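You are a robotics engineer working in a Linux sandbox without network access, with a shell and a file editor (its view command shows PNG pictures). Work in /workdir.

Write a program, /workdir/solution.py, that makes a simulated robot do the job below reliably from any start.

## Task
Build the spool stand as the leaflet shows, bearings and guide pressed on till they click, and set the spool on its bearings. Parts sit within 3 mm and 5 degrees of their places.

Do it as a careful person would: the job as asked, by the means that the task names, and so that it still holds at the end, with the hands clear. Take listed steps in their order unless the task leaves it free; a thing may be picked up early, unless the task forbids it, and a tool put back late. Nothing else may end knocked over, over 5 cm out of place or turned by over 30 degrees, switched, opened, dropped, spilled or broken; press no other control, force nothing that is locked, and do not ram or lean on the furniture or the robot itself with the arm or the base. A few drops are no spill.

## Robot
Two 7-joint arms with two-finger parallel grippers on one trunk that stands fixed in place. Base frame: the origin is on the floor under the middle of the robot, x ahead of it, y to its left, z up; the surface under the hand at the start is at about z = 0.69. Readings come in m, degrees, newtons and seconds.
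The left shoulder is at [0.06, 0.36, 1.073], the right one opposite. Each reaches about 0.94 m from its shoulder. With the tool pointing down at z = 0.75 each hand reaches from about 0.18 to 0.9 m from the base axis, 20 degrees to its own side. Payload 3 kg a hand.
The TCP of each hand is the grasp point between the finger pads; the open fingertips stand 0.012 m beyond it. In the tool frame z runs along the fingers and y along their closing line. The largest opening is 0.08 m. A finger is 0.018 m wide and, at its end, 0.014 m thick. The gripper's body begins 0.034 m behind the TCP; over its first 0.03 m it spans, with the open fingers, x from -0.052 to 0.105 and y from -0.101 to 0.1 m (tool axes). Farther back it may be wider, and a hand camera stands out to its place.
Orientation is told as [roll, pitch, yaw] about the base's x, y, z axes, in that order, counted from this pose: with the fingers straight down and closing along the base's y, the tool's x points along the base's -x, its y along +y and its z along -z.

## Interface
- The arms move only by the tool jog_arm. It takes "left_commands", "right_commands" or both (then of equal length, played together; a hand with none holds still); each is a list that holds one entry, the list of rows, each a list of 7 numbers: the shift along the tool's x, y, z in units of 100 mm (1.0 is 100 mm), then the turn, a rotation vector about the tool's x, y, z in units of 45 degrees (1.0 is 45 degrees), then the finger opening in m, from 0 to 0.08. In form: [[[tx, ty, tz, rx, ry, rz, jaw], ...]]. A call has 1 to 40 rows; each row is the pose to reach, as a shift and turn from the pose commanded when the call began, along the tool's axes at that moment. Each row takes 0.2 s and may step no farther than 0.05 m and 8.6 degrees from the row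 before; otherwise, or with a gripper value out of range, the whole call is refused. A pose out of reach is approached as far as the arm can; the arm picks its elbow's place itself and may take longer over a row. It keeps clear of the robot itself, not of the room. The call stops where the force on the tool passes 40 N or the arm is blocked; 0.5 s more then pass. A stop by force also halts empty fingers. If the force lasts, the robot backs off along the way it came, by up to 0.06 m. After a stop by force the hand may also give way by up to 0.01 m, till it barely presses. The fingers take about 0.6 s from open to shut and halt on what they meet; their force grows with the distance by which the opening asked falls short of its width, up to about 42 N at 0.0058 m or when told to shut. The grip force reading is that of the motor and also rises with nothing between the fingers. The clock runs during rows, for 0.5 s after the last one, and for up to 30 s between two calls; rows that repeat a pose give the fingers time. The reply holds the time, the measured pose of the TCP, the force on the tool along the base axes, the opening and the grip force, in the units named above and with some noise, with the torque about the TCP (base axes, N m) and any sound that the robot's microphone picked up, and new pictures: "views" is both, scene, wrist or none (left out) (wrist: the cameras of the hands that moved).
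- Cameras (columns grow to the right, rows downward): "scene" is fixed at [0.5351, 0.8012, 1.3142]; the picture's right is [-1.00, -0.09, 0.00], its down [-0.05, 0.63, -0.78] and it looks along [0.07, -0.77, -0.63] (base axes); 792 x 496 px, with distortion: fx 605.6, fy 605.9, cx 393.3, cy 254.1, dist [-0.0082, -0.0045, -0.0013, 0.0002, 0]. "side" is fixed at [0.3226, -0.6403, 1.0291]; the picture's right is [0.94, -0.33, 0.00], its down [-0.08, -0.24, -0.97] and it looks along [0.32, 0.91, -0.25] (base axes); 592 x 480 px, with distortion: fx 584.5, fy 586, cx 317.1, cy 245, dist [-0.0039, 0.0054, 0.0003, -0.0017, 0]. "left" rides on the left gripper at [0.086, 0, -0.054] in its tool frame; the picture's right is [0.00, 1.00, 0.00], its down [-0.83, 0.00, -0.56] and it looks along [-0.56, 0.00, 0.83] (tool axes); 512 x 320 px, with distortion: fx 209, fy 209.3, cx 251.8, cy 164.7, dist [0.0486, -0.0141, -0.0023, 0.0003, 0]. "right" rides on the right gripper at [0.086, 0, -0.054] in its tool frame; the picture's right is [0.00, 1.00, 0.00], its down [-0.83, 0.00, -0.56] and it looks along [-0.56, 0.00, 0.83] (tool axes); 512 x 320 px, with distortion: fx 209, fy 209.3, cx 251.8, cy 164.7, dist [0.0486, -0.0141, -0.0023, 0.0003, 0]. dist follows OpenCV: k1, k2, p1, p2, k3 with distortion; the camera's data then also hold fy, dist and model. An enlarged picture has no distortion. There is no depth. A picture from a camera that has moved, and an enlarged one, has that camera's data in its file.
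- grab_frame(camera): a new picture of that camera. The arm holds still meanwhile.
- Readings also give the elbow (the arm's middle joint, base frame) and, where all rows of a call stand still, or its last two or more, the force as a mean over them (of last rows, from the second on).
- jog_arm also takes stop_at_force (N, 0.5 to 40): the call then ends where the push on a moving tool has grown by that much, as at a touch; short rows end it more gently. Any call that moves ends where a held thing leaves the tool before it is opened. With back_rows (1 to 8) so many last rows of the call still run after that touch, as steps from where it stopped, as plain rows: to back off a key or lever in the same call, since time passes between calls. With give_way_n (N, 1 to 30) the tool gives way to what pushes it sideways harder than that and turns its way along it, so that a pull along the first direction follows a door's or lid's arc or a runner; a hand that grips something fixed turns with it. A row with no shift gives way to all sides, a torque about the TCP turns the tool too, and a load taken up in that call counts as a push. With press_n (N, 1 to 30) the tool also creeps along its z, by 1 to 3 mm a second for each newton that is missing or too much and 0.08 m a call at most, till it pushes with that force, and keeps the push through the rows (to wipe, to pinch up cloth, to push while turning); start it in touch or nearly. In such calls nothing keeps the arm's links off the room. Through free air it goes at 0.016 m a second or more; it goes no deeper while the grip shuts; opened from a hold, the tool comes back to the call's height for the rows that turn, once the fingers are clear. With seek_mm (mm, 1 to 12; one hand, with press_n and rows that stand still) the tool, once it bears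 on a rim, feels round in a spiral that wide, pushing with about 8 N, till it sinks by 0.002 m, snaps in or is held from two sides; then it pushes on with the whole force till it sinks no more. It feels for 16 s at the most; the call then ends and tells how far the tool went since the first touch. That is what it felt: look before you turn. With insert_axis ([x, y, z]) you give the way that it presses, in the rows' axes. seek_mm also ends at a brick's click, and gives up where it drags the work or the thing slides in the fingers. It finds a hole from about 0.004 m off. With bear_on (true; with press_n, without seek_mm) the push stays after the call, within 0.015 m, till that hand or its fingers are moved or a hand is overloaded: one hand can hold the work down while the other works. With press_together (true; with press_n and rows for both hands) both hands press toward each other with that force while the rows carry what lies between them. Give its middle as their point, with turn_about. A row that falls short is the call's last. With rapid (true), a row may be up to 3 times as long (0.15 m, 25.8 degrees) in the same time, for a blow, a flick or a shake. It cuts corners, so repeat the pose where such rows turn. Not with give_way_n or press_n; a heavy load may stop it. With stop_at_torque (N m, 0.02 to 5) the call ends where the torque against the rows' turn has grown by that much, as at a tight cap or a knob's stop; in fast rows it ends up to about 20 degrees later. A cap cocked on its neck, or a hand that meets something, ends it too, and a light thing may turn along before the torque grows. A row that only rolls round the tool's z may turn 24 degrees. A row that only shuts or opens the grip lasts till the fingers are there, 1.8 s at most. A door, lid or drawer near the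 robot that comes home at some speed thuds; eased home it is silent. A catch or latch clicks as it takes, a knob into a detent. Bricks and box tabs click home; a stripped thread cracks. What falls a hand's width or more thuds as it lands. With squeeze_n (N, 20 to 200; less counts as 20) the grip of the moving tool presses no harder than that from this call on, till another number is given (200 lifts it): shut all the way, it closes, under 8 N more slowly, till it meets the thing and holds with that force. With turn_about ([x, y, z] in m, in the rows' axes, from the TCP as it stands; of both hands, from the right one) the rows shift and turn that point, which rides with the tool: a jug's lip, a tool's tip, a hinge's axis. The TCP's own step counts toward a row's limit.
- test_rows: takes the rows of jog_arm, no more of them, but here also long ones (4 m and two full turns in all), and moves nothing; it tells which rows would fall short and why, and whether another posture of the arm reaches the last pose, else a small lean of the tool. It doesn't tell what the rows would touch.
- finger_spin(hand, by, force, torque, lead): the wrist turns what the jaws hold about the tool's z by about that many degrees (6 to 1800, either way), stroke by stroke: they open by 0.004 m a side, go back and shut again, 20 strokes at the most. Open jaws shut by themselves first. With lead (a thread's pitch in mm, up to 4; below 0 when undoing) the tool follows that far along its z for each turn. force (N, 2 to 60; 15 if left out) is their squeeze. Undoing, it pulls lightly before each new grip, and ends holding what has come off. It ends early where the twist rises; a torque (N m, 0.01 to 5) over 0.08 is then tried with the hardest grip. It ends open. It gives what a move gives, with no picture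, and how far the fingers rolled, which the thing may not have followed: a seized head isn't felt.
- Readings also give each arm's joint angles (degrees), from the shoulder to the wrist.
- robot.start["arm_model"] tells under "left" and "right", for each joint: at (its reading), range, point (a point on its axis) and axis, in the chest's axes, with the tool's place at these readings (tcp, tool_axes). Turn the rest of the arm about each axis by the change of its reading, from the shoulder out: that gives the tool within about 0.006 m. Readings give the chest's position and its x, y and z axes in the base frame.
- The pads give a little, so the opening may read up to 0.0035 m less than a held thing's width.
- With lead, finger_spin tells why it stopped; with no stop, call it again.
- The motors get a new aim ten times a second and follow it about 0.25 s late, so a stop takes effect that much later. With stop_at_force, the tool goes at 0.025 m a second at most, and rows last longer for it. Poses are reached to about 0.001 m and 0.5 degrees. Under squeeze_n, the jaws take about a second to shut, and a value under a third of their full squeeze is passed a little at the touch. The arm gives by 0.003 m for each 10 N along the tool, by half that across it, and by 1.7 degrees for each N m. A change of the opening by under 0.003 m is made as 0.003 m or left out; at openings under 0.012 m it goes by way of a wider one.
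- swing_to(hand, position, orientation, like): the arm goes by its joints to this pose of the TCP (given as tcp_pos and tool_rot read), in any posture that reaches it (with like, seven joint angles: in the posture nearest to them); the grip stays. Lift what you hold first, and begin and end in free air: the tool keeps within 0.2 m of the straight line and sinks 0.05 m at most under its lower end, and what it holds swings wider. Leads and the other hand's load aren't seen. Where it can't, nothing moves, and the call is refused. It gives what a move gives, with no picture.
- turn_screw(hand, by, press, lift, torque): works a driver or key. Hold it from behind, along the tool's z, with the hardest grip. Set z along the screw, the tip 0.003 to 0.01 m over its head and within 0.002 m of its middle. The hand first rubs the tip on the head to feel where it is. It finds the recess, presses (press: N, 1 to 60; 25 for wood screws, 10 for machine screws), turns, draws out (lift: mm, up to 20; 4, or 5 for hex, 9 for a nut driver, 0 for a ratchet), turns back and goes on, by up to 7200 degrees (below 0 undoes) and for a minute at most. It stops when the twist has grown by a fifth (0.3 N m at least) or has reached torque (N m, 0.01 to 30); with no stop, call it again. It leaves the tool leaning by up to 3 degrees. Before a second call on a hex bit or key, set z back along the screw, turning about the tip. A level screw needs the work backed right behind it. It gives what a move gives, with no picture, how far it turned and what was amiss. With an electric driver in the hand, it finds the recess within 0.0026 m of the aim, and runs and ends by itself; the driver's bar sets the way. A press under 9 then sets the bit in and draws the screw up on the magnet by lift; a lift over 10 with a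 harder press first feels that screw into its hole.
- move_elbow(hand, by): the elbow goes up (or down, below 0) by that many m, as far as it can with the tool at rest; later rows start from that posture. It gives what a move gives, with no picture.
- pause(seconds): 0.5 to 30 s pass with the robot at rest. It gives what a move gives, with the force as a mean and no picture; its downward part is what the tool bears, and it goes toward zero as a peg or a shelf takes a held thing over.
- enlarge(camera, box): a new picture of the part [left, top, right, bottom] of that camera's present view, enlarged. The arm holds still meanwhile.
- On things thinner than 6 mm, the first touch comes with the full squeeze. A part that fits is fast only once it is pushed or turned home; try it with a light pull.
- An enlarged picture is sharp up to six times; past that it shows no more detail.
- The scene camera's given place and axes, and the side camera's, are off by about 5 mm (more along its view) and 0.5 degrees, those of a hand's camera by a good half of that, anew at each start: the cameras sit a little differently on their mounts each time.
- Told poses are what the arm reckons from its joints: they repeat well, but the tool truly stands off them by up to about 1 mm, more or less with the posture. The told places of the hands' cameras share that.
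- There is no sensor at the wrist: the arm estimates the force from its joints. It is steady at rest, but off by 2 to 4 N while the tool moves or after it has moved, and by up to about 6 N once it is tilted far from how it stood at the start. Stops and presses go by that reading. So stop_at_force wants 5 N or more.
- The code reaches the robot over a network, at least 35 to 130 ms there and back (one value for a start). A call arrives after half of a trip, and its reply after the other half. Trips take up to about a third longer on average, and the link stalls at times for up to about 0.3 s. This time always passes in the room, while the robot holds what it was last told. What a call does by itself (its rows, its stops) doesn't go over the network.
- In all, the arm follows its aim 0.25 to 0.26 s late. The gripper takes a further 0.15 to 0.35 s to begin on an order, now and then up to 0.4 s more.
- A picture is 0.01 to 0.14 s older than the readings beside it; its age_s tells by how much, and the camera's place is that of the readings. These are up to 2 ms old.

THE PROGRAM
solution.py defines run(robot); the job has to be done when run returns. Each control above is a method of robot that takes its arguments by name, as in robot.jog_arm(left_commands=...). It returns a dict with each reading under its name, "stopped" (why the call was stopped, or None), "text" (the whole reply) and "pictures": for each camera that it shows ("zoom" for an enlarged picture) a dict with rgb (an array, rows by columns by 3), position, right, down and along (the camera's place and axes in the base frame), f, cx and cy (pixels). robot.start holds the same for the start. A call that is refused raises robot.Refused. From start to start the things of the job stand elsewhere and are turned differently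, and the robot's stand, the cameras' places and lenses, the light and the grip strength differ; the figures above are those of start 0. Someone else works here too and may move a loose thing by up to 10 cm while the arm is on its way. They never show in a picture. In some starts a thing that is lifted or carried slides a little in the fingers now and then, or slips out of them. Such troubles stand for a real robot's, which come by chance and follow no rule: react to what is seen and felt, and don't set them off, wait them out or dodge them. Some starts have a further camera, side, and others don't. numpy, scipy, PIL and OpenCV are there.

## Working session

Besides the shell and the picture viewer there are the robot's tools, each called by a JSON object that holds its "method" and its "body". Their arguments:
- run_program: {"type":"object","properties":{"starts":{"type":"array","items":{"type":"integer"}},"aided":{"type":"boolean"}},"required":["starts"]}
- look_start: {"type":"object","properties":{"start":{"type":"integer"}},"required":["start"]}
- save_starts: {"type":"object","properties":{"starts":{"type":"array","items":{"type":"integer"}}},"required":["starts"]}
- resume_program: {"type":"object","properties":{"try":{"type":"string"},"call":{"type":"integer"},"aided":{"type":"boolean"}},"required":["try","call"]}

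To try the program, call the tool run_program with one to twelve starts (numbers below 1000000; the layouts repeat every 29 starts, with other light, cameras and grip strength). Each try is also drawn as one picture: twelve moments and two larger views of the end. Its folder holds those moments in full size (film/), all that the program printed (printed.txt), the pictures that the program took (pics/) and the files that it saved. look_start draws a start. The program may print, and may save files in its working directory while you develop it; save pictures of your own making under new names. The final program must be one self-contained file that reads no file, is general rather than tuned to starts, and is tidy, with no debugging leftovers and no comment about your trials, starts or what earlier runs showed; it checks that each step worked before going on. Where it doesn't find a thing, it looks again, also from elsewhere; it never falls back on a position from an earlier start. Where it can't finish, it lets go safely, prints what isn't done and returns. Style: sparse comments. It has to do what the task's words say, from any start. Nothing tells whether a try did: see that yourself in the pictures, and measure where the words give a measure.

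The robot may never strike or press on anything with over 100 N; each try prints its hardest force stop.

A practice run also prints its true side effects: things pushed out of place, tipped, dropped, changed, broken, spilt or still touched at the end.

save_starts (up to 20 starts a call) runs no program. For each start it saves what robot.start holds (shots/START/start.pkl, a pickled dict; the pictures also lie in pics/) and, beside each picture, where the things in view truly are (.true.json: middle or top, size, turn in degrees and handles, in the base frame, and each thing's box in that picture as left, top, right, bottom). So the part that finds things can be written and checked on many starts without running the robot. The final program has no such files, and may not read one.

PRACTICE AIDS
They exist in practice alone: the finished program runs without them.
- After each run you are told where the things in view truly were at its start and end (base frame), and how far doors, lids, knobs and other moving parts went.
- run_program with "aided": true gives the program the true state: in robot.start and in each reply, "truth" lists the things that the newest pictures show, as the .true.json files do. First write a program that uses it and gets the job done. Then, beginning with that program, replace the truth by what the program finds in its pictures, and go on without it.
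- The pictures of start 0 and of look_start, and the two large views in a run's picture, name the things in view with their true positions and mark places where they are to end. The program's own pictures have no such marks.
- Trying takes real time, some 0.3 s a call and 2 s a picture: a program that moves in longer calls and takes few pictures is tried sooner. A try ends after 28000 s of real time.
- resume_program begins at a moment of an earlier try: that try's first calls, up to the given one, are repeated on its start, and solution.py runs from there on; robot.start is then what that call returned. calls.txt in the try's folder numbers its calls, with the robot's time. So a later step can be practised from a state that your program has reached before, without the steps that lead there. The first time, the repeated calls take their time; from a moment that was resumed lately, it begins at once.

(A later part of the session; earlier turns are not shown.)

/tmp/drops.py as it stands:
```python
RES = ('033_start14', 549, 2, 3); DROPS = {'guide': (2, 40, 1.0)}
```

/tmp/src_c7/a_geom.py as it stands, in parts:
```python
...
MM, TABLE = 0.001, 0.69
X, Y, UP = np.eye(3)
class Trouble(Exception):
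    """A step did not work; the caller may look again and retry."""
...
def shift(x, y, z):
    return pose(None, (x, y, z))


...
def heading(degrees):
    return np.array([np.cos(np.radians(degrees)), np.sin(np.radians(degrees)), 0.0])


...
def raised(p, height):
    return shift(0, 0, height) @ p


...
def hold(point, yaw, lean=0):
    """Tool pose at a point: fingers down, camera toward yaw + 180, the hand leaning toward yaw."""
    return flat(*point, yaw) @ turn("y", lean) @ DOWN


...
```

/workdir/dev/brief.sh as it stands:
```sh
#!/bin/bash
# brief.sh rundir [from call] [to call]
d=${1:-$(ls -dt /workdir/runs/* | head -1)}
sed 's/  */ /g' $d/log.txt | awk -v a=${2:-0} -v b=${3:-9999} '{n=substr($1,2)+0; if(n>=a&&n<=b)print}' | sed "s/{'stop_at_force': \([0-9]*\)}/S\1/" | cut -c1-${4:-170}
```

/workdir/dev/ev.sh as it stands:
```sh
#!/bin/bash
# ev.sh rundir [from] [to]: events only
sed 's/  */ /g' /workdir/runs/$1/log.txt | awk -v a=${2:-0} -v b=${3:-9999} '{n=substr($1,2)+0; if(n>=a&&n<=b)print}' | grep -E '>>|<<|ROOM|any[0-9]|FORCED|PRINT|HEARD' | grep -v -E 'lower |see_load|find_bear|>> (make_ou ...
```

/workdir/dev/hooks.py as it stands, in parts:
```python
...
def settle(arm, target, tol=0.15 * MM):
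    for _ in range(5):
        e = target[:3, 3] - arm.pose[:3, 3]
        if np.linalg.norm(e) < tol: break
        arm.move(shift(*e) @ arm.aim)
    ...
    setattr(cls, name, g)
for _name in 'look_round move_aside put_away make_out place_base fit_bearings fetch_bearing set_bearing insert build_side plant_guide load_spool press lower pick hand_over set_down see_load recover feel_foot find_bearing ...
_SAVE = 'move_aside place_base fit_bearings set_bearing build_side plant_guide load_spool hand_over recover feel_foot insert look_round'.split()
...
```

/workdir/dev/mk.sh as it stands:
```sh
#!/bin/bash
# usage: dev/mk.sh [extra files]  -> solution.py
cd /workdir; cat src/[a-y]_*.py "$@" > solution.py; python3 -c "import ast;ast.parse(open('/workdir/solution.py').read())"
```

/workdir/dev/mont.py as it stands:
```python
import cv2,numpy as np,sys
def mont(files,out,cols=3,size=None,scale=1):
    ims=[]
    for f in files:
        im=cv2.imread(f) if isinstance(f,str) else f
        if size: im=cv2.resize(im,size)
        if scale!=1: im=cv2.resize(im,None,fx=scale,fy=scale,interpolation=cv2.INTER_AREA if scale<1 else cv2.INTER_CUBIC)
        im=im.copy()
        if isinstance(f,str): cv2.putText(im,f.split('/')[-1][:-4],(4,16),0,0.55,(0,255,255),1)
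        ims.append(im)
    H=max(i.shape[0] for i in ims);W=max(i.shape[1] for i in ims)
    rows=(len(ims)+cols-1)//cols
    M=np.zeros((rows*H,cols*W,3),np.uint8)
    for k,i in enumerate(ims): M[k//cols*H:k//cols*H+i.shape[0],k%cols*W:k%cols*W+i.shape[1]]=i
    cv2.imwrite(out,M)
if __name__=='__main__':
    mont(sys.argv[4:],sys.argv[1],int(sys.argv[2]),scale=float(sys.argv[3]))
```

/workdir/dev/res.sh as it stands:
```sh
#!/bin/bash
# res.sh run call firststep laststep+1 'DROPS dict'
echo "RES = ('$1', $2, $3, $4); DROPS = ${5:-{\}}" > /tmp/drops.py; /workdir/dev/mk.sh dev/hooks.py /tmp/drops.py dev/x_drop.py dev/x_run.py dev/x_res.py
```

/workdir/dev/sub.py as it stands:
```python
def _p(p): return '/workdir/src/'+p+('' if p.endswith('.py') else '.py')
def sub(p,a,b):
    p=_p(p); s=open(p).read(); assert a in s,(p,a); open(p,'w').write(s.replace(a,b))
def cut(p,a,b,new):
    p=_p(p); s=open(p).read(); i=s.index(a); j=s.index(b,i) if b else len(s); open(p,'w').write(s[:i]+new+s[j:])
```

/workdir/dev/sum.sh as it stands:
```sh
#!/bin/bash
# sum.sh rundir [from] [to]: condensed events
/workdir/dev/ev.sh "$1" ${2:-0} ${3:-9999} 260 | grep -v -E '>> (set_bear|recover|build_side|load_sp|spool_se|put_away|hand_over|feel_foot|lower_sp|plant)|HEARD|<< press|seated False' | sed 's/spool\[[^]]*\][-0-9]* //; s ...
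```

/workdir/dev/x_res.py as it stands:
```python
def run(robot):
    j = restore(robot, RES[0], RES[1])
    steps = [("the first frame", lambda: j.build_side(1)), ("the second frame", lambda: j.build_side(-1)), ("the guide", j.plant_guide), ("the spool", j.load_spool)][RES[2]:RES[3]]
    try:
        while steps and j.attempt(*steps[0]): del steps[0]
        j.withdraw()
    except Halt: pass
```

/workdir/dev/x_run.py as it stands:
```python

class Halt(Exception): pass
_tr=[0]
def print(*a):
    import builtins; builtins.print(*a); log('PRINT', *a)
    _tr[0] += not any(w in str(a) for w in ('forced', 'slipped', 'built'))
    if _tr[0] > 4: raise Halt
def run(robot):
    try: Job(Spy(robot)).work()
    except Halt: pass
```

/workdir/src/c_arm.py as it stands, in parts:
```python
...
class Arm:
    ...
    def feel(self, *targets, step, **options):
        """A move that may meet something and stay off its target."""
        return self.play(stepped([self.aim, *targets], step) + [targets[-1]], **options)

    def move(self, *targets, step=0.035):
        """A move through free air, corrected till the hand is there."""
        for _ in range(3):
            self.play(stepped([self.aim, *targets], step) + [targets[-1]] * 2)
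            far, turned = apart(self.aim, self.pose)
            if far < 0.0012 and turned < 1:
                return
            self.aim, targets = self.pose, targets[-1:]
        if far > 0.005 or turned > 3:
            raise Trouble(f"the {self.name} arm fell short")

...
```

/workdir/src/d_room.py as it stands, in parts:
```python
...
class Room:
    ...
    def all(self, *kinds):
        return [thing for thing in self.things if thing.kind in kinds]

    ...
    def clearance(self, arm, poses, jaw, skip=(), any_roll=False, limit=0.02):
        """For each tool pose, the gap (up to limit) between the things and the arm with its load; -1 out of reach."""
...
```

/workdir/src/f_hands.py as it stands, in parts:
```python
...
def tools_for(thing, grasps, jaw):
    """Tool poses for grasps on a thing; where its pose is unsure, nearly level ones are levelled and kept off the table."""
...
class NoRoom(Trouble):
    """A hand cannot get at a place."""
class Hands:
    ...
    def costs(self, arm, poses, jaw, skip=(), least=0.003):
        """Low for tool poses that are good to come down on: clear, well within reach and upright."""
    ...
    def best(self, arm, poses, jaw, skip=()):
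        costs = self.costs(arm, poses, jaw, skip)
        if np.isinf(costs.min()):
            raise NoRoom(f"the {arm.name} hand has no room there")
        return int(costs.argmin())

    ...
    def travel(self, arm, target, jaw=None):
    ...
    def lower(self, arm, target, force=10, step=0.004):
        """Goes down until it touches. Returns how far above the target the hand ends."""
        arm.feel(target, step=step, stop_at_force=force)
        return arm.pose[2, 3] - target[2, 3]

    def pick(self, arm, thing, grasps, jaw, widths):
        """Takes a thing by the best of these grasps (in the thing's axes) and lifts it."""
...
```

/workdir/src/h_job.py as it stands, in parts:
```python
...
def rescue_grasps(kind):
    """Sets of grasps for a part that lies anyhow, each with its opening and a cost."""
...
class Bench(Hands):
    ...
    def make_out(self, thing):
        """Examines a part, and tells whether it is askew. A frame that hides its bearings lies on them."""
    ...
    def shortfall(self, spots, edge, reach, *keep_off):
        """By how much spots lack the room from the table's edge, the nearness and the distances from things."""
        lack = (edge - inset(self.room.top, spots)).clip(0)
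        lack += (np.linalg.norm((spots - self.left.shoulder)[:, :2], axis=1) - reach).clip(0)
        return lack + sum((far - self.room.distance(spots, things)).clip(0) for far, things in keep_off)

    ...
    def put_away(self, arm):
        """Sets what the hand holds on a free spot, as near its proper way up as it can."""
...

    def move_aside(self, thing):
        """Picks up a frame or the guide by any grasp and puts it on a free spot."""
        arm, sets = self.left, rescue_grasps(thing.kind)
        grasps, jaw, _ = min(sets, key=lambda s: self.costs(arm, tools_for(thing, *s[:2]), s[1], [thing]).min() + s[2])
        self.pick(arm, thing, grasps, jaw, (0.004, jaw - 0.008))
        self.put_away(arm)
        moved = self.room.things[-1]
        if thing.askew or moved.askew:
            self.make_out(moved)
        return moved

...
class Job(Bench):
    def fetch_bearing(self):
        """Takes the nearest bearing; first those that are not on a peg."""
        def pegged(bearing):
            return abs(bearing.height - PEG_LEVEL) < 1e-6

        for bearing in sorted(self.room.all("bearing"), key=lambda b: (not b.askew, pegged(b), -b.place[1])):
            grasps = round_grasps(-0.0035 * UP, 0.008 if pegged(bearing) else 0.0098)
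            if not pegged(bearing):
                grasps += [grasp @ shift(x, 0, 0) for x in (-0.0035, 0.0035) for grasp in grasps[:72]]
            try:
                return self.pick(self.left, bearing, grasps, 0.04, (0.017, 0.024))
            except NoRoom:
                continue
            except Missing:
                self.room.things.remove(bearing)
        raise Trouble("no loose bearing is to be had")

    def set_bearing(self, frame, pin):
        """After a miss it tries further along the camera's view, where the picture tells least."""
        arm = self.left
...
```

View /tmp/a.png

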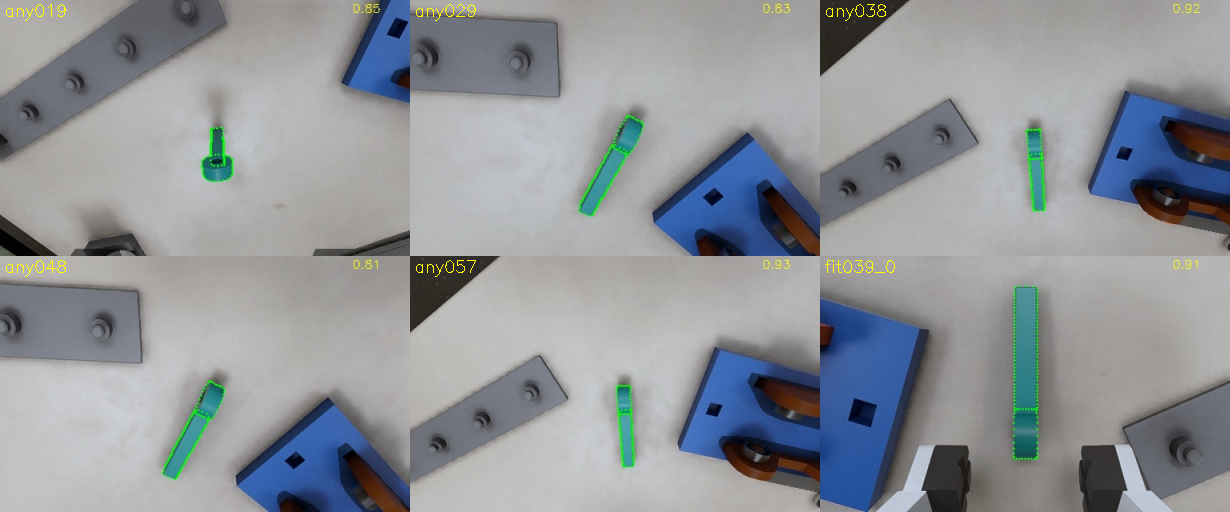

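```bash
cd /workdir/dev; wc -l ../runs/036_start14/calls.txt; cat > e1.py <<'E'
from sub import *
sub('h_job', '''    def move_aside(self, thing):
        """Picks up a frame or the guide by any grasp and puts it on a free spot."""
        arm, sets = self.left, rescue_grasps(thing.kind)
        grasps, jaw, _ = min(sets, key=lambda s: self.costs(arm, tools_for(thing, *s[:2]), s[1], [thing]).min() + s[2])
        self.pick(arm, thing, grasps, jaw, (0.004, jaw - 0.008))
        self.put_away(arm)
        moved = self.room.things[-1]
''', '''    def drag(self, thing):
        """Draws a thing that no grasp reaches toward the open, with the fingertips on it."""
        arm, cloud, others = self.left, thing.cloud, [other for other in self.room.things if other is not thing]
        ways = [heading(angle) * 0.06 for angle in range(0, 360, 15)]
        way = min(ways, key=lambda way: sum((self.shortfall(cloud + way * t, 0.06, 0.72, (0.12, others)) ** 4).mean() for t in (0.3, 0.6, 1)))
        top = cloud[cloud[:, 2] > cloud[:, 2].max() - 0.002]
        top = top[(top @ way).argmax()] - way * 0.07
        tools = [hold(top + UP * 0.012 + way * t, yaw) for t in (0, 0.1) for yaw in range(0, 360, 15)]
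        tools = [tool for tool in tools if self.room.clearance(arm, [shift(*way * t) @ tool for t in (0.5, 1)], 0, [thing]).min() > 0.003] or tools
        tool = tools[self.best(arm, tools, 0, [thing])]
        self.travel(arm, raised(tool, 0.02), 0)
        self.lower(arm, raised(tool, -0.01), 5, MM)
        arm.feel(shift(*way) @ arm.aim, step=0.004, press_n=5)
        arm.feel(raised(arm.aim, 0.03), step=0.01)
        thing.at = shift(*way) @ thing.at

    def move_aside(self, thing):
        """Picks up a frame or the guide by any grasp and puts it on a free spot."""
        arm, sets = self.left, rescue_grasps(thing.kind)
        grasps, jaw, _ = min(sets, key=lambda s: self.costs(arm, tools_for(thing, *s[:2]), s[1], [thing]).min() + s[2])
        try:
            self.pick(arm, thing, grasps, jaw, (0.004, jaw - 0.008))
        except NoRoom:
            self.drag(thing)
            self.make_out(thing)
            return thing
        self.put_away(arm)
        moved = self.room.things[-1]
''')
sub('h_job', '''            for _ in range(3):
                guide = self.move_aside(guide) if guide.askew else guide
''', '''            for _ in range(5):
                guide = self.move_aside(guide) if guide.askew else guide
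''')
sub('h_job', '''            except NoRoom:
                continue
            except Missing:
                self.room.things.remove(bearing)
        raise Trouble("no loose bearing is to be had")
''', '''            except NoRoom:
                continue
            except Missing:
                self.room.things.remove(bearing)
        for bearing in itertools.filterfalse(pegged, self.room.all("bearing")):
            self.drag(bearing)
        raise Trouble("no loose bearing is to be had")
''')
E
python3 e1.py; sed -i "s/for _name in 'look_round move_aside/for _name in 'drag check_pins look_round move_aside/" hooks.py; cd ..; dev/res.sh 036_start14 616 2 3 "{}"
```

```text
668 ../runs/036_start14/calls.txt
```

{"method": "resume_program", "body": {"try": "036_start14", "call": 616, "aided": true}}

```text
start 14: the program ran to its end; ended at 1487 s after 52 calls; force stops 0; side effects: none; picture: runs/037_start14/film.png
truly, at the start (base frame, m): stand base middle [0.743, -0.065, 0.698], turned -143.0 degrees; side frame middle [0.575, 0.138, 0.699], turned -79.0 degrees; side frame middle [0.809, 0.136, 0.699], turned -127.0 degrees; sample spool middle [0.776, -0.228, 0.766], turned -16.0 degrees; ball bearing middle [0.592, -0.001, 0.705], turned -95.0 degrees; ball bearing middle [0.588, -0.053, 0.705], turned -95.0 degrees; ball bearing middle [0.584, -0.106, 0.705], turned -95.0 degrees; ball bearing middle [0.58, -0.159, 0.705], turned -95.0 degrees; filament guide middle [0.575, -0.212, 0.733], turned -95.0 degrees; peg board middle [0.584, -0.106, 0.699], turned -95.0 degrees; spool cradle middle [0.776, -0.228, 0.698], turned -16.0 degrees
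truly, at the end (base frame, m): stand base middle [0.715, 0.172, 0.698], turned -134.0 degrees; side frame middle [0.741, 0.164, 0.721], turned -134.0 degrees; side frame middle [0.709, 0.2, 0.726], turned 46.0 degrees; sample spool middle [0.776, -0.228, 0.766], turned -16.0 degrees; ball bearing middle [0.741, 0.227, 0.733], turned 46.0 degrees; ball bearing middle [0.832, 0.191, 0.693], turned -49.0 degrees; ball bearing middle [0.709, 0.136, 0.724], turned 46.0 degrees; ball bearing middle [0.683, 0.167, 0.725], turned 46.0 degrees; filament guide middle [0.667, 0.121, 0.735], turned -133.0 degrees
```

```bash
cd /workdir; dev/ev.sh 037_start14 | head -60; dev/brief.sh runs/037_start14 616 624 200
```

```text
[616] >> plant_guide
[616] >> move_aside guide
[616] >> pick left guide 0.036 
[616] >> drag guide
[625] any1 guide share 0.85 3.5s
[625] << make_out guide [692.27 28.16 693.88] rpy[ 83.54 1.48 -116.23] True tilt 84
[625] >> move_aside guide
[625] >> pick left guide 0.036 
[632] >> put_away left
[642] any3 guide share 0.81 2.9s
[642] << make_out guide [604.02 390.91 686.72] rpy[ 1.36 1.22 -137.35] False tilt 2
[642] >> pick left guide 0.034 
[649] >> feel_foot 
[658] << insert 7.7
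   HEARD  snap | stopped in row 20 (left hand): touch
[616] >> plant_guide
[616] >> move_aside guide
[616] >> pick left guide 0.036 
[616] !! pick the left hand has no room there
[616] >> drag guide
[617] jog l t=1357.0 [638. 53.5 860.2] [0. 0.1 0. ] F [ 0.6 0.3 -0.4] w 0.08 q [ 6 103 31] 
[618] jog l t=1360.6 [631.8 53.6 741.8] [0.1 0.2 0.1] F [-0.6 -0.6 -0.8] w 0.0 q [ 4 100 32] 
[618] >> lower left 5 0.001
[619] jog l t=1365.7 [631.6 52.8 723.9] [0.1 0.3 0.1] F [ 0.3 -1. -1.2] w 0.0 q [ 4 99 32] S5 stopped in row 23 (left hand): touch
[619] << lower 12.56
[620] jog l t=1369.6 [673.7 10.7 707.2] [0.1 0.3 0.1] F [-0.4 0.6 -1.5] w 0.0 q [ 4 81 32] {'press_n': 5} 
[620] off [ -0.5 -0.2 -16.7] 0.3
[621] jog l t=1371.2 [674. 10.3 736.7] [0.1 0.2 0.1] F [ 0.9 -0.2 -2.1] w 0.0 q [ 4 83 32] 
[621] off [ -0.2 -0.6 -17.2] 0.2
[621] >> make_out guide
[622] jog l t=1372.8 [673.8 10.5 843.6] [0. 0.2 0.1] F [-0.2 0.1 -0.8] w 0.0 q [ 5 88 32] 
[622] off [ -0.4 -0.4 -16.4] 0.2
[623] jog l t=1376.0 [688.8 10.2 843.4] [0.1 0.2 0.1] F [-0.9 0.7 -0.7] w 0.08 q [ 5 83 31] 
[623] off [ 0.1 0.2 -16.6] 0.2
[624] jog l t=1377.2 [688.6 9.9 860. ] [-0.3 -0.1 0.1] F [ 0.1 0.1 -1.1] w 0.08 q [ 5 84 31] 
```

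```bash
cd /workdir/dev; cat > e1.py <<'E'
from sub import *
cut('h_job', '''    def drag(self, thing):''', '''    def move_aside(self''', '''    def nudge(self, thing):
        """Pushes a thing that no grasp reaches toward the open."""
        arm, cloud, others = self.left, thing.cloud, [other for other in self.room.things if other is not thing]
        middle = np.r_[cloud.mean(0)[:2], max(TABLE, cloud[:, 2].min() - MM) + 0.015]

        def lack(way):
            return sum((self.shortfall(cloud + way * far, 0.06, 0.72, (0.12, others)) ** 4).mean() for far in (0.015, 0.03, 0.05))

        for way in sorted(map(heading, range(0, 360, 15)), key=lack):
            back = ((cloud - middle) @ way)[abs((cloud - middle) @ np.cross(UP, way)) < 0.015].min()
            tools = [hold(middle + way * (back - 0.02), yaw) for yaw in range(0, 360, 30)]
            costs = self.costs(arm, tools, 0, least=MM)
            costs += sum(self.costs(arm, [shift(*way * far) @ tool for tool in tools], 0, [thing]) for far in (0.03, 0.06))
            if np.isfinite(costs.min()):
                self.travel(arm, raised(tools[costs.argmin()], 0.04), 0)
                self.lower(arm, tools[costs.argmin()], 6)
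                arm.feel(shift(*way * 0.06) @ arm.aim, step=0.005, stop_at_force=10)
                arm.feel(raised(arm.aim, 0.04), step=0.01)
                thing.at = shift(*way * 0.05) @ thing.at
                return
        raise NoRoom(f"there is no getting at the {thing.kind}")

''')
sub('h_job','self.drag(','self.nudge(')
E
python3 e1.py; sed -i "s/'drag check_pins/'nudge check_pins/" hooks.py; cd ..; dev/res.sh 036_start14 616 2 3 "{'guide': (3, 40, 1.0)}"
```

```text
(no output)
```

{"method": "resume_program", "body": {"try": "036_start14", "call": 616, "aided": true}}

```text
start 14: the program ran to its end; ended at 1661 s after 126 calls; force stops 0; side effects: none; picture: runs/038_start14/film.png
truly, at the start (base frame, m): stand base middle [0.743, -0.065, 0.698], turned -143.0 degrees; side frame middle [0.575, 0.138, 0.699], turned -79.0 degrees; side frame middle [0.809, 0.136, 0.699], turned -127.0 degrees; sample spool middle [0.776, -0.228, 0.766], turned -16.0 degrees; ball bearing middle [0.592, -0.001, 0.705], turned -95.0 degrees; ball bearing middle [0.588, -0.053, 0.705], turned -95.0 degrees; ball bearing middle [0.584, -0.106, 0.705], turned -95.0 degrees; ball bearing middle [0.58, -0.159, 0.705], turned -95.0 degrees; filament guide middle [0.575, -0.212, 0.733], turned -95.0 degrees; peg board middle [0.584, -0.106, 0.699], turned -95.0 degrees; spool cradle middle [0.776, -0.228, 0.698], turned -16.0 degrees
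truly, at the end (base frame, m): stand base middle [0.713, 0.172, 0.698], turned -133.0 degrees; side frame middle [0.739, 0.165, 0.721], turned -133.0 degrees; side frame middle [0.707, 0.2, 0.726], turned 47.0 degrees; sample spool middle [0.776, -0.228, 0.766], turned -16.0 degrees; ball bearing middle [0.739, 0.228, 0.733], turned 47.0 degrees; ball bearing middle [0.832, 0.191, 0.693], turned -49.0 degrees; ball bearing middle [0.708, 0.137, 0.724], turned 47.0 degrees; ball bearing middle [0.681, 0.167, 0.725], turned 47.0 degrees; filament guide middle [0.666, 0.121, 0.735], turned -133.0 degrees
the guide: forced drop of the guide
the guide: forced drop of the guide
the guide: forced drop of the guide
```

```bash
cd /workdir; dev/ev.sh 038_start14 | head -60; echo "DROPS = {'bearing': (6, 30, 0.7)}" > /tmp/drops.py; dev/mk.sh dev/hooks.py /tmp/drops.py dev/x_drop.py dev/x_run.py
```

```text
[616] >> plant_guide
[616] >> move_aside guide
[616] >> pick left guide 0.036 
[616] >> nudge guide
[624] any1 guide share 0.84 3.4s
[624] << make_out guide [709.04 21.32 697.95] rpy[ 77.46 5.26 -92.48] True tilt 78
[624] >> move_aside guide
[624] >> pick left guide 0.036 
[633] >> put_away left
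[635] FORCED DROP guide [611.5 387.2 775.8] rpy[-177.5 44. 88.7]
[635] PRINT the guide: forced drop of the guide
[635] >> recover False
[652] any11 guide share 0.93 3.2s
[652] << make_out guide [590.83 372.73 693.96] rpy[ 79.79 86.67 -27.35] True tilt 89
[652] ROOM spool[ 774 -227 766]-14 base[715 173 706]-133 guide[591 373 694]-27/tilt89
[652] >> plant_guide
[652] >> move_aside guide
[652] >> pick left guide 0.036 
[659] >> put_away left
[660] FORCED DROP guide [624.2 342. 758.6] rpy[-152.3 -2.5 84.8]
[660] PRINT the guide: forced drop of the guide
[660] >> recover False
[676] any21 guide share 0.90 3.6s
[676] << make_out guide [589.83 393.18 694.33] rpy[77.69 87.35 27.98] True tilt 89
[676] ROOM spool[ 731 -210 766]-25 base[715 173 706]-133 guide[590 393 694]28/tilt89
[676] >> plant_guide
[676] >> move_aside guide
[676] >> pick left guide 0.036 
[683] >> put_away left
[684] FORCED DROP guide [611.9 380.3 770.9] rpy[-148.7 22. 107.3]
[684] PRINT the guide: forced drop of the guide
[684] >> recover False
[701] any31 guide share 0.90 1.6s
[701] << make_out guide [584.39 394.98 698.31] rpy[ 89.11 -4. 103.35] True tilt 89
[701] ROOM spool[ 774 -228 766]-17 base[715 173 706]-133 guide[584 395 698]103/tilt89
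[701] >> plant_guide
[701] >> move_aside guide
[701] >> pick left guide 0.036 
[708] >> put_away left
[715] any33 guide share 0.74 1.8s
[715] << make_out guide [599.92 387.91 685.63] rpy[ 0.52 -0.48 -0.47] False tilt 1
[715] >> pick left guide 0.034 
[722] >> feel_foot 
[732] << insert 6.7
   HEARD  snap | stopped in row 18 (left hand): touch
```

{"method": "run_program", "body": {"starts": [16,17,18], "aided": true}}

```text
start 16: the program ran to its end; ended at 1511 s after 690 calls; force stops 0; side effects: none; picture: runs/039_start16/film.png
truly, at the start (base frame, m): stand base middle [0.731, 0.044, 0.698], turned 22.0 degrees; side frame middle [0.587, 0.303, 0.699], turned 114.0 degrees; side frame middle [0.724, 0.253, 0.699], turned -80.0 degrees; sample spool middle [0.766, -0.084, 0.766], turned -4.0 degrees; ball bearing middle [0.599, 0.161, 0.705], turned -97.0 degrees; ball bearing middle [0.593, 0.108, 0.705], turned -97.0 degrees; ball bearing middle [0.587, 0.056, 0.705], turned -97.0 degrees; ball bearing middle [0.581, 0.003, 0.705], turned -97.0 degrees; filament guide middle [0.575, -0.05, 0.733], turned -97.0 degrees; spool cradle middle [0.766, -0.084, 0.698], turned -4.0 degrees; peg board middle [0.587, 0.056, 0.699], turned -97.0 degrees
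truly, at the end (base frame, m): stand base middle [0.697, 0.332, 0.698], turned 20.0 degrees; side frame middle [0.678, 0.35, 0.721], turned 20.0 degrees; side frame middle [0.696, 0.306, 0.726], turned -160.0 degrees; sample spool middle [0.766, -0.084, 0.766], turned -4.0 degrees; ball bearing middle [0.64, 0.332, 0.724], turned -160.0 degrees; ball bearing middle [0.719, 0.36, 0.724], turned -160.0 degrees; ball bearing middle [0.734, 0.323, 0.733], turned -160.0 degrees; ball bearing middle [0.655, 0.295, 0.725], turned -160.0 degrees; filament guide middle [0.575, -0.05, 0.733], turned -97.0 degrees; peg board middle [0.587, 0.056, 0.699], turned -97.0 degrees; spool cradle middle [0.766, -0.084, 0.698], turned -4.0 degrees
the second frame: the frame is not where it was
the second frame: forced drop of the bearing
the second frame: forced drop of the bearing
the second frame: forced drop of the bearing
the second frame: forced drop of the bearing
the second frame: the frame does not sit in its slot
the second frame: there is no getting at the frame
the second frame: there is no getting at the frame
the second frame: there is no getting at the frame

start 17: the program ran to its end; ended at 1492 s after 668 calls; force stops 0; side effects: none; picture: runs/039_start17/film.png
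truly, at the start (base frame, m): stand base middle [0.758, -0.029, 0.698], turned -36.0 degrees; side frame middle [0.571, 0.193, 0.699], turned -99.0 degrees; side frame middle [0.738, 0.217, 0.699], turned -72.0 degrees; sample spool middle [0.757, -0.187, 0.766], turned -29.0 degrees; ball bearing middle [0.625, 0.007, 0.705], turned -98.0 degrees; ball bearing middle [0.618, -0.046, 0.705], turned -98.0 degrees; ball bearing middle [0.61, -0.098, 0.705], turned -98.0 degrees; ball bearing middle [0.602, -0.151, 0.705], turned -98.0 degrees; filament guide middle [0.595, -0.203, 0.733], turned -98.0 degrees; peg board middle [0.61, -0.098, 0.699], turned -98.0 degrees; spool cradle middle [0.757, -0.187, 0.698], turned -29.0 degrees
truly, at the end (base frame, m): stand base middle [0.692, 0.194, 0.698], turned -43.0 degrees; side frame middle [0.667, 0.185, 0.721], turned 137.0 degrees; side frame middle [0.699, 0.22, 0.721], turned -43.0 degrees; sample spool middle [0.684, 0.203, 0.793], turned -43.0 degrees; ball bearing middle [0.666, 0.246, 0.724], turned -43.0 degrees; ball bearing middle [0.727, 0.189, 0.724], turned -43.0 degrees; ball bearing middle [0.701, 0.16, 0.724], turned 138.0 degrees; ball bearing middle [0.639, 0.217, 0.724], turned 135.0 degrees; filament guide middle [0.744, 0.147, 0.735], turned -43.0 degrees
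the second frame: forced drop of the bearing
the second frame: forced drop of the bearing
the second frame: forced drop of the bearing
the second frame: forced drop of the bearing
the second frame: forced drop of the bearing
the second frame: forced drop of the bearing
The stand is built and carries the spool.

start 18: the program ran to its end; ended at 1909 s after 823 calls; force stops 0; side effects: none; picture: runs/039_start18/film.png
truly, at the start (base frame, m): stand base middle [0.739, 0.076, 0.698], turned -165.0 degrees; side frame middle [0.772, 0.248, 0.699], turned -86.0 degrees; side frame middle [0.648, 0.3, 0.699], turned -67.0 degrees; sample spool middle [0.753, -0.048, 0.766], turned -14.0 degrees; ball bearing middle [0.604, 0.12, 0.705], turned -93.0 degrees; ball bearing middle [0.602, 0.067, 0.705], turned -93.0 degrees; ball bearing middle [0.599, 0.014, 0.705], turned -93.0 degrees; ball bearing middle [0.596, -0.039, 0.705], turned -93.0 degrees; filament guide middle [0.593, -0.092, 0.733], turned -93.0 degrees; peg board middle [0.599, 0.014, 0.699], turned -93.0 degrees; spool cradle middle [0.753, -0.048, 0.698], turned -14.0 degrees
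truly, at the end (base frame, m): stand base middle [0.695, 0.258, 0.698], turned -154.0 degrees; side frame middle [0.696, 0.285, 0.721], turned 26.0 degrees; side frame middle [0.717, 0.242, 0.721], turned -154.0 degrees; sample spool middle [0.706, 0.264, 0.793], turned 26.0 degrees; ball bearing middle [0.753, 0.264, 0.724], turned -154.0 degrees; ball bearing middle [0.677, 0.227, 0.724], turned -154.0 degrees; ball bearing middle [0.66, 0.263, 0.724], turned 26.0 degrees; ball bearing middle [0.735, 0.3, 0.724], turned 26.0 degrees; filament guide middle [0.632, 0.227, 0.735], turned -154.0 degrees
the first frame: forced drop of the bearing
the first frame: forced drop of the bearing
the first frame: forced drop of the bearing
the first frame: the frame slipped out of the left hand
the second frame: forced drop of the bearing
the second frame: forced drop of the bearing
the second frame: forced drop of the bearing
the second frame: the bearing slipped out of the left hand
The stand is built and carries the spool.
```

```bash
cd /workdir; dev/sum.sh 039_start16 | grep -v -E 'pick left bearing|check_pins|any[0-9]' | tail -42; grep -n 'insert' runs/039_start16/log.txt
```

```text
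[272] ROOM base[698 332 706]20 frame[629 687 694]-60 guide[575 -49 694]-97 bearing[819 334 697]0
[276] << gaps [None, None]
[286] FORCED DROP bearing [616. 671.8 721.2] [-179.5 -0.3 -124.3]
[286] PRINT the second frame: forced drop of the bearing
[305] << make_out frame [629.07 687.31 694.17] [ -0.42 0.24 -60.06] False tilt 0
[336] ROOM base[699 332 706]20 frame[629 687 694]-60 guide[575 -49 694]-101 bearing[615 616 697]0
[339] << gaps [None, None]
[350] FORCED DROP bearing [632.9 734.2 722.6] [179.8 0.2 -90.5]
[350] PRINT the second frame: forced drop of the bearing
[368] << make_out frame [628.71 687.47 694.21] [ -0.72 -0. -59.83] False tilt 1
[399] ROOM base[699 332 706]20 frame[629 687 694]-60 guide[575 -50 694]-97
[403] << gaps [None, None]
[411] FORCED DROP bearing [631.1 738.6 737.1] [175.8 -17.1 -27.2]
[411] PRINT the second frame: forced drop of the bearing
[429] << make_out frame [628.62 687.47 694.06] [ -0.27 0.16 -59.57] False tilt 0
[461] ROOM base[699 332 706]20 frame[629 687 694]-60 guide[575 -49 694]-100
[464] << gaps [0.58, None]
[502] << gaps [-0.66, -0.78]
[502] >> pick left frame 0.036 
[539] << insert 5.47
[547] PRINT the second frame: the frame does not sit in its slot
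[564] << gaps [None, None]
[564] << make_out frame [700.34 300.96 700.65] [89.21 -4.53 19.69] True tilt 89
[598] ROOM base[699 331 706]20 frame[700 301 701]20/tilt89 guide[575 -49 694]-97
[598] >> move_aside frame
[598] >> pick left frame 0.036 
[598] >> nudge frame
[598] PRINT the second frame: there is no getting at the frame
[611] << gaps [None, None]
[611] << make_out frame [702.51 298.51 691.88] [87.33 -3.42 19.59] True tilt 87
[645] ROOM base[699 331 706]20 frame[703 299 692]20/tilt87 guide[575 -49 694]-101
[645] >> move_aside frame
[645] >> pick left frame 0.036 
[645] >> nudge frame
[645] PRINT the second frame: there is no getting at the frame
[657] << gaps [None, None]
[657] << make_out frame [706.06 296.8 687.13] [85.75 -4.52 20.45] True tilt 86
[690] ROOM base[698 331 706]20 frame[706 297 687]20/tilt86 guide[575 -49 694]-97
[690] >> move_aside frame
[690] >> pick left frame 0.036 
[690] >> nudge frame
[690] PRINT the second frame: there is no getting at the frame
252:[148] >> insert    5 
262:[152] << insert 7.56
809:[535] >> insert    5 
821:[539] << insert 5.47
```

```bash
cd /workdir; R=runs/039_start16; sed -n '796,840p' $R/log.txt | sed 's/  */ /g' | cut -c1-210; echo; sed -n '245,275p' $R/log.txt | sed 's/  */ /g' | cut -c1-190; ls $R/state5*
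```

```text
[525] jog l t=1162.0 [704.5 268.1 868.6] [ -0.1 -44.4 -100.1] F [-1. -0.1 -0.5] w 0.0296 q [ 54 97 -103] 
[526] jog l t=1164.6 [699.2 240.7 839.6] [ -0.2 -44.4 -100.1] F [-0.4 -0.8 -1.3] w 0.0296 q [ 52 98 -103] {'stop_at_force': 10} 
[527] jog l t=1166.4 [699.3 240.7 839.6] [ -0.2 -44.4 -100. ] F [ 0.6 -1. -1. ] w 0.0076 q [ 52 98 -103] 
[528] jog r t=1167.9 [689.5 183. 874.7] [ -0.4 45.5 -100.3] F [-2. 0.2 0.9] w 0.0296 q [ 5 72 90] 
[529] jog r t=1169.9 [678.6 119.9 938.5] [ -0.3 45.3 -100.4] F [-1.5 -0.6 -0.7] w 0.0296 q [ 5 88 86] 
[530] jog r t=1178.5 [ 419.2 -480.2 1017.4] [ 0.2 0.3 -0.3] F [0.3 1.8 1.6] w 0.0296 q [-18 153 -10] 
[531] jog r t=1179.2 [ 419.3 -480.1 1017.3] [ 0.2 0.3 -0.3] F [0.4 1.7 1.6] w 0.0296 q [-18 153 -10] 
[531] off [-0.7 -0.1 -2.7] 0.5
[532] jog r t=1180.3 [ 420.3 -480.2 1020.3] [ 0. -0.1 0.2] F [0.3 1.7 1.6] w 0.0296 q [-18 153 -10] 
[533] jog l t=1187.1 [682.2 294.8 741.9] [-0.2 0.1 19.3] F [ 0. -1.2 0.5] w 0.0076 q [ 0 107 24] 
[533] >> see_load left
[534] fit167 orange share 0.80 [696.73 299.71 721.63] rpy[ 90.33 -0.74 -160.7 ] moved [ 0.25 0.07 -0.53] [ 0.39 -0.18 0.67]
[535] fit168 blue share 0.73 [701.7 333.49 705.92] rpy[ 0.14 -0.01 19.96] moved [ 3.41 0.42 -0.08] [ 0.14 -0.01 0.09]
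[535] >> insert 5 
[536] jog l t=1188.8 [686.7 294.8 734.5] [12.3 -5.3 18.3] F [ 0.9 0.9 -0.7] w 0.0076 q [-11 104 37] 
[536] >> lower left 6 0.001
[537] jog l t=1191.1 [687.3 294.8 728.2] [12.2 -5.1 18.3] F [-0.1 0.3 3.1] w 0.0076 q [-11 103 37] {'stop_at_force': 6} 
[537] off [ 0.4 -0.3 2. ] 0.6
[537] << lower 2.01
[538] jog l t=1199.3 [683.8 295.8 722. ] [ 0.4 -1.3 19.7] F [-0.2 0.5 4.1] w 0.0076 q [ 0 106 26] 
[538] off [ 0.4 -0.2 2.9] 0.8
[538] >> lower left 8 0.001
[539] jog l t=1200.5 [683.3 295.7 720.6] [ 0.3 -1.3 19.6] F [-1. -0.7 4.9] w 0.0076 q [ 0 106 26] {'stop_at_force': 8} 
[539] off [-0.4 -1. 2.5] 0.8
[539] << lower 2.53
[539] << insert 5.47
[540] jog l t=1202.4 [683.2 295.8 720.6] [ 0.3 -1.3 19.6] F [ 0. -0.2 0.5] w 0.0217 q [ 0 106 26] 
[540] off [-0.5 -0.9 2.5] 0.8
[541] jog l t=1204.2 [683.6 295.9 763.4] [ 0.4 -0.7 19.6] F [-0.6 -1. -1.4] w 0.0217 q [ 0 108 26] 
[542] fit169 blue share 0.84 [700.98 332.46 705.29] rpy[ 0.14 0.52 19.66] moved [-1.03 -0.72 -0.71] [ 0.14 0.52 -0.3 ]
[542] >> press 0 15 base
[543] jog l t=1205.2 [683.5 295.9 763.2] [ 0.4 -0.6 19.6] F [-0.6 -0.9 -1.4] w 0.0217 q [ 0 108 26] 
[544] jog l t=1207.2 [698.9 301.1 758.3] [ 0.1 -0.2 19.6] F [-0.9 -0.1 -0.5] w 0.0 q [ 0 104 25] 
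[545] jog l t=1209.0 [699.4 301.1 739.6] [ 0.1 -0.3 19.6] F [-2.2 -0.3 0.5] w 0.0 q [ 0 102 25] 
[545] >> lower left 15 0.001
[546] jog l t=1212.3 [699.5 301.2 734.1] [ 0.1 -0.2 19.2] F [-1.4 -0.3 1.7] w 0.0 q [ 0 102 24] {'stop_at_force': 15} stopped in row 14 (left hand): touch
[546] << lower 19.1
[547] jog l t=1213.6 [698.6 301.3 757.6] [ 0. -0.1 19.2] F [ 0.6 -0.4 -0.3] w 0.0 q [ 0 103 24] 
[547] << press 6.1
[547] !! build_side the frame does not sit in its slot
[547] PRINT the second frame: the frame does not sit in its slot
[547] >> recover False
[548] jog l t=1215.2 [698.7 301.3 757.6] [ 0. -0.1 19.2] F [ 0.6 -0.4 -0.2] w 0.0122 q [ 0 103 24] 
[549] jog l t=1216.7 [699.1 301.2 817.3] [ 0. -0.1 19.2] F [-1. -0.2 -0.6] w 0.0122 q [ 0 106 24] 
[550] mov l t=1217.6 [699.1 301.2 817.3] [ 0. -0.1 19.2] F [-1. -0.1 -0.6] w 0.0122 q [ 0 106 24] {'hand': 'left', 'by': 0.2} left hand out of reach, approached as far as the arm can: row 1

[144] jog r t=328.1 [ 419.6 -480.3 1017.1] [0.2 0.2 0.1] F [1.3 0.8 0.8] w 0.0296 q [ 3 153 -20] 
[144] off [-0.4 -0.3 -2.9] 0.3
[145] jog r t=329.2 [ 419.8 -480.1 1019.7] [-0.1 -0.2 0.1] F [0.6 1.2 0.2] w 0.0296 q [ 3 153 -19] 
[146] jog l t=335.2 [664.9 349.5 742.7] [-0.4 0.3 19.8] F [-0.3 0. 1.7] w 0.0076 q [ 9 111 29] 
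[146] >> see_load left
[147] fit59 orange share 0.74 [681.75 355.17 722.64] rpy[89.27 -1.28 19.79] moved [1.87 0.62 0.22] [-0.52 0.04 1.46]
[148] fit60 blue share 0.99 [700.1 331.8 706.21] rpy[ 0.07 -0.09 19.73] moved [-0.95 -0.03 0.21] [ 0.07 -0.09 -0.1 ]
[148] >> insert 5 
[149] jog l t=336.9 [662.3 352.4 733.9] [-11.7 -3.3 20.5] F [ 0.8 -0.5 0.5] w 0.0076 q [ 18 116 20] 
[149] >> lower left 6 0.001
[150] jog l t=339.2 [662.2 352.8 727.9] [-11.6 -3.1 20.3] F [-0.5 1.8 2.2] w 0.0076 q [ 18 115 19] {'stop_at_force': 6} 
[150] off [-0.3 1.3 1.5] 0.3
[150] << lower 1.52
[151] jog l t=347.4 [660. 348.4 719.3] [ 0.5 1.5 19.7] F [ 0.2 -1.4 -0.2] w 0.0076 q [ 7 110 28] 
[151] >> lower left 8 0.001
[152] jog l t=348.3 [660.9 348.6 718.9] [ 0.5 1.5 19.8] F [ 0.2 -1.1 -0.3] w 0.0076 q [ 7 110 28] {'stop_at_force': 8} 
[152] << lower 0.44
[152] << insert 7.56
[153] jog l t=349.7 [660.9 348.6 718.9] [ 0.5 1.5 19.8] F [ 0.4 -1.7 -0.3] w 0.0217 q [ 7 110 28] 
[154] jog l t=351.4 [660.5 347.9 763.8] [ 0.5 1.4 19.8] F [-0.6 0.5 -0.8] w 0.0217 q [ 8 112 27] 
[155] fit61 blue share 0.98 [697.61 331.78 706.01] rpy[ 0.08 -0.1 19.89] moved [-2.35 0.82 0.01] [ 0.08 -0.1 0.16]
[155] >> press 0 15 base
[156] jog l t=352.5 [660.5 347.9 763.7] [ 0.5 1.5 19.8] F [-0.6 0.4 -0.8] w 0.0217 q [ 8 112 27] 
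[157] jog l t=354.8 [676.4 354.9 757.9] [ 0.1 0.1 19.7] F [ 0.2 -0.5 0.5] w 0.0 q [ 8 109 27] 
[158] jog l t=356.6 [676.8 354.8 739.2] [ 0.1 0.1 19.7] F [ 0. -0.2 0. ] w 0.0 q [ 7 108 27] 
[158] >> lower left 15 0.001
[159] jog l t=360.9 [676.7 354.5 728.3] [ 0.1 0.2 19.7] F [ 0.2 -1. 1.7] w 0.0 q [ 7 108 27] {'stop_at_force': 15} stopped in row 19 (left hand): touch
[159] << lower 13.3
[160] jog l t=362.3 [676.4 355.2 757.8] [ 0. 0.1 19.7] F [-1.6 -0.7 0. ] w 0.0 q [ 7 109 27] 
[160] << press 0.3
[160] >> build_side -1
runs/039_start16/state512.pkl
runs/039_start16/state523.pkl
runs/039_start16/state535.pkl
runs/039_start16/state547.pkl
runs/039_start16/state552.pkl
runs/039_start16/state598.pkl
```

```bash
cd /workdir; R=runs/039_start16; python3 dev/mont.py /tmp/a.png 2 1.3 $R/fit167_0.jpg $R/fit168_0.jpg $R/fit169_0.jpg $R/fit060_0.jpg; grep -h 'blue' $R/log.txt | tail -32 | head -14 | cut -c1-130
```

```text
[298] fit103 blue share 0.76 [697.46 331.47 706.  ] rpy[ 0.   0.  19.9] moved [-0.18 -4.75  0.  ] [ 0.   0.  -0.1]
[298] fit104 blue share 0.68 [697.37 331.47 706.  ] rpy[   0.      0.   -160.18] moved [0.26 4.72 0.  ] [ 0.    0.   -0.18]
[298] fit105 blue share 0.63 [697.91 331.89 706.  ] rpy[ 0.   0.  19.9] moved [ 0.39 -4.52  0.  ] [ 0.   0.  -0.1]
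[298] fit106 blue share 0.54 [697.89 331.82 706.  ] rpy[   0.      0.   -160.04] moved [-0.35  4.57  0.  ] [ 0.    0.   -0.04]
[299] fit107 blue share 0.77 [698.87 332.21 706.  ] rpy[ 0.    0.   19.88] moved [1.58 0.22 0.  ] [ 0.    0.   -0.03]
[362] fit122 blue share 0.78 [697.65 331.07 706.  ] rpy[ 0.   0.  19.9] moved [-6.28  1.3   0.  ] [ 0.   0.  -0.1]
[362] fit123 blue share 0.68 [697.56 331.07 706.  ] rpy[   0.      0.   -160.16] moved [ 6.37 -1.33  0.  ] [ 0.    0.   -0.16]
[362] fit124 blue share 0.65 [697.58 331.94 706.  ] rpy[ 0.    0.   19.82] moved [-6.05  2.14  0.  ] [ 0.    0.   -0.18]
[362] fit125 blue share 0.56 [697.56 331.89 706.  ] rpy[   0.      0.   -160.18] moved [ 6.09 -2.1   0.  ] [ 0.    0.   -0.18]
[363] fit126 blue share 0.63 [698.74 331.85 706.  ] rpy[ 0.    0.   19.86] moved [1.28 0.36 0.  ] [ 0.    0.   -0.04]
[423] fit139 blue share 0.75 [697.2  331.23 706.  ] rpy[ 0.    0.   19.91] moved [-0.5  -4.89  0.  ] [ 0.    0.   -0.09]
[423] fit140 blue share 0.68 [697.13 331.22 706.  ] rpy[   0.      0.   -160.14] moved [0.58 4.88 0.  ] [ 0.    0.   -0.14]
[423] fit141 blue share 0.63 [697.82 332.14 706.  ] rpy[ 0.    0.   19.89] moved [ 0.39 -4.25  0.  ] [ 0.    0.   -0.11]
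[423] fit142 blue share 0.54 [697.79 332.08 706.  ] rpy[   0.      0.   -160.05] moved [-0.34  4.3   0.  ] [ 0.    0.   -0.05]
```

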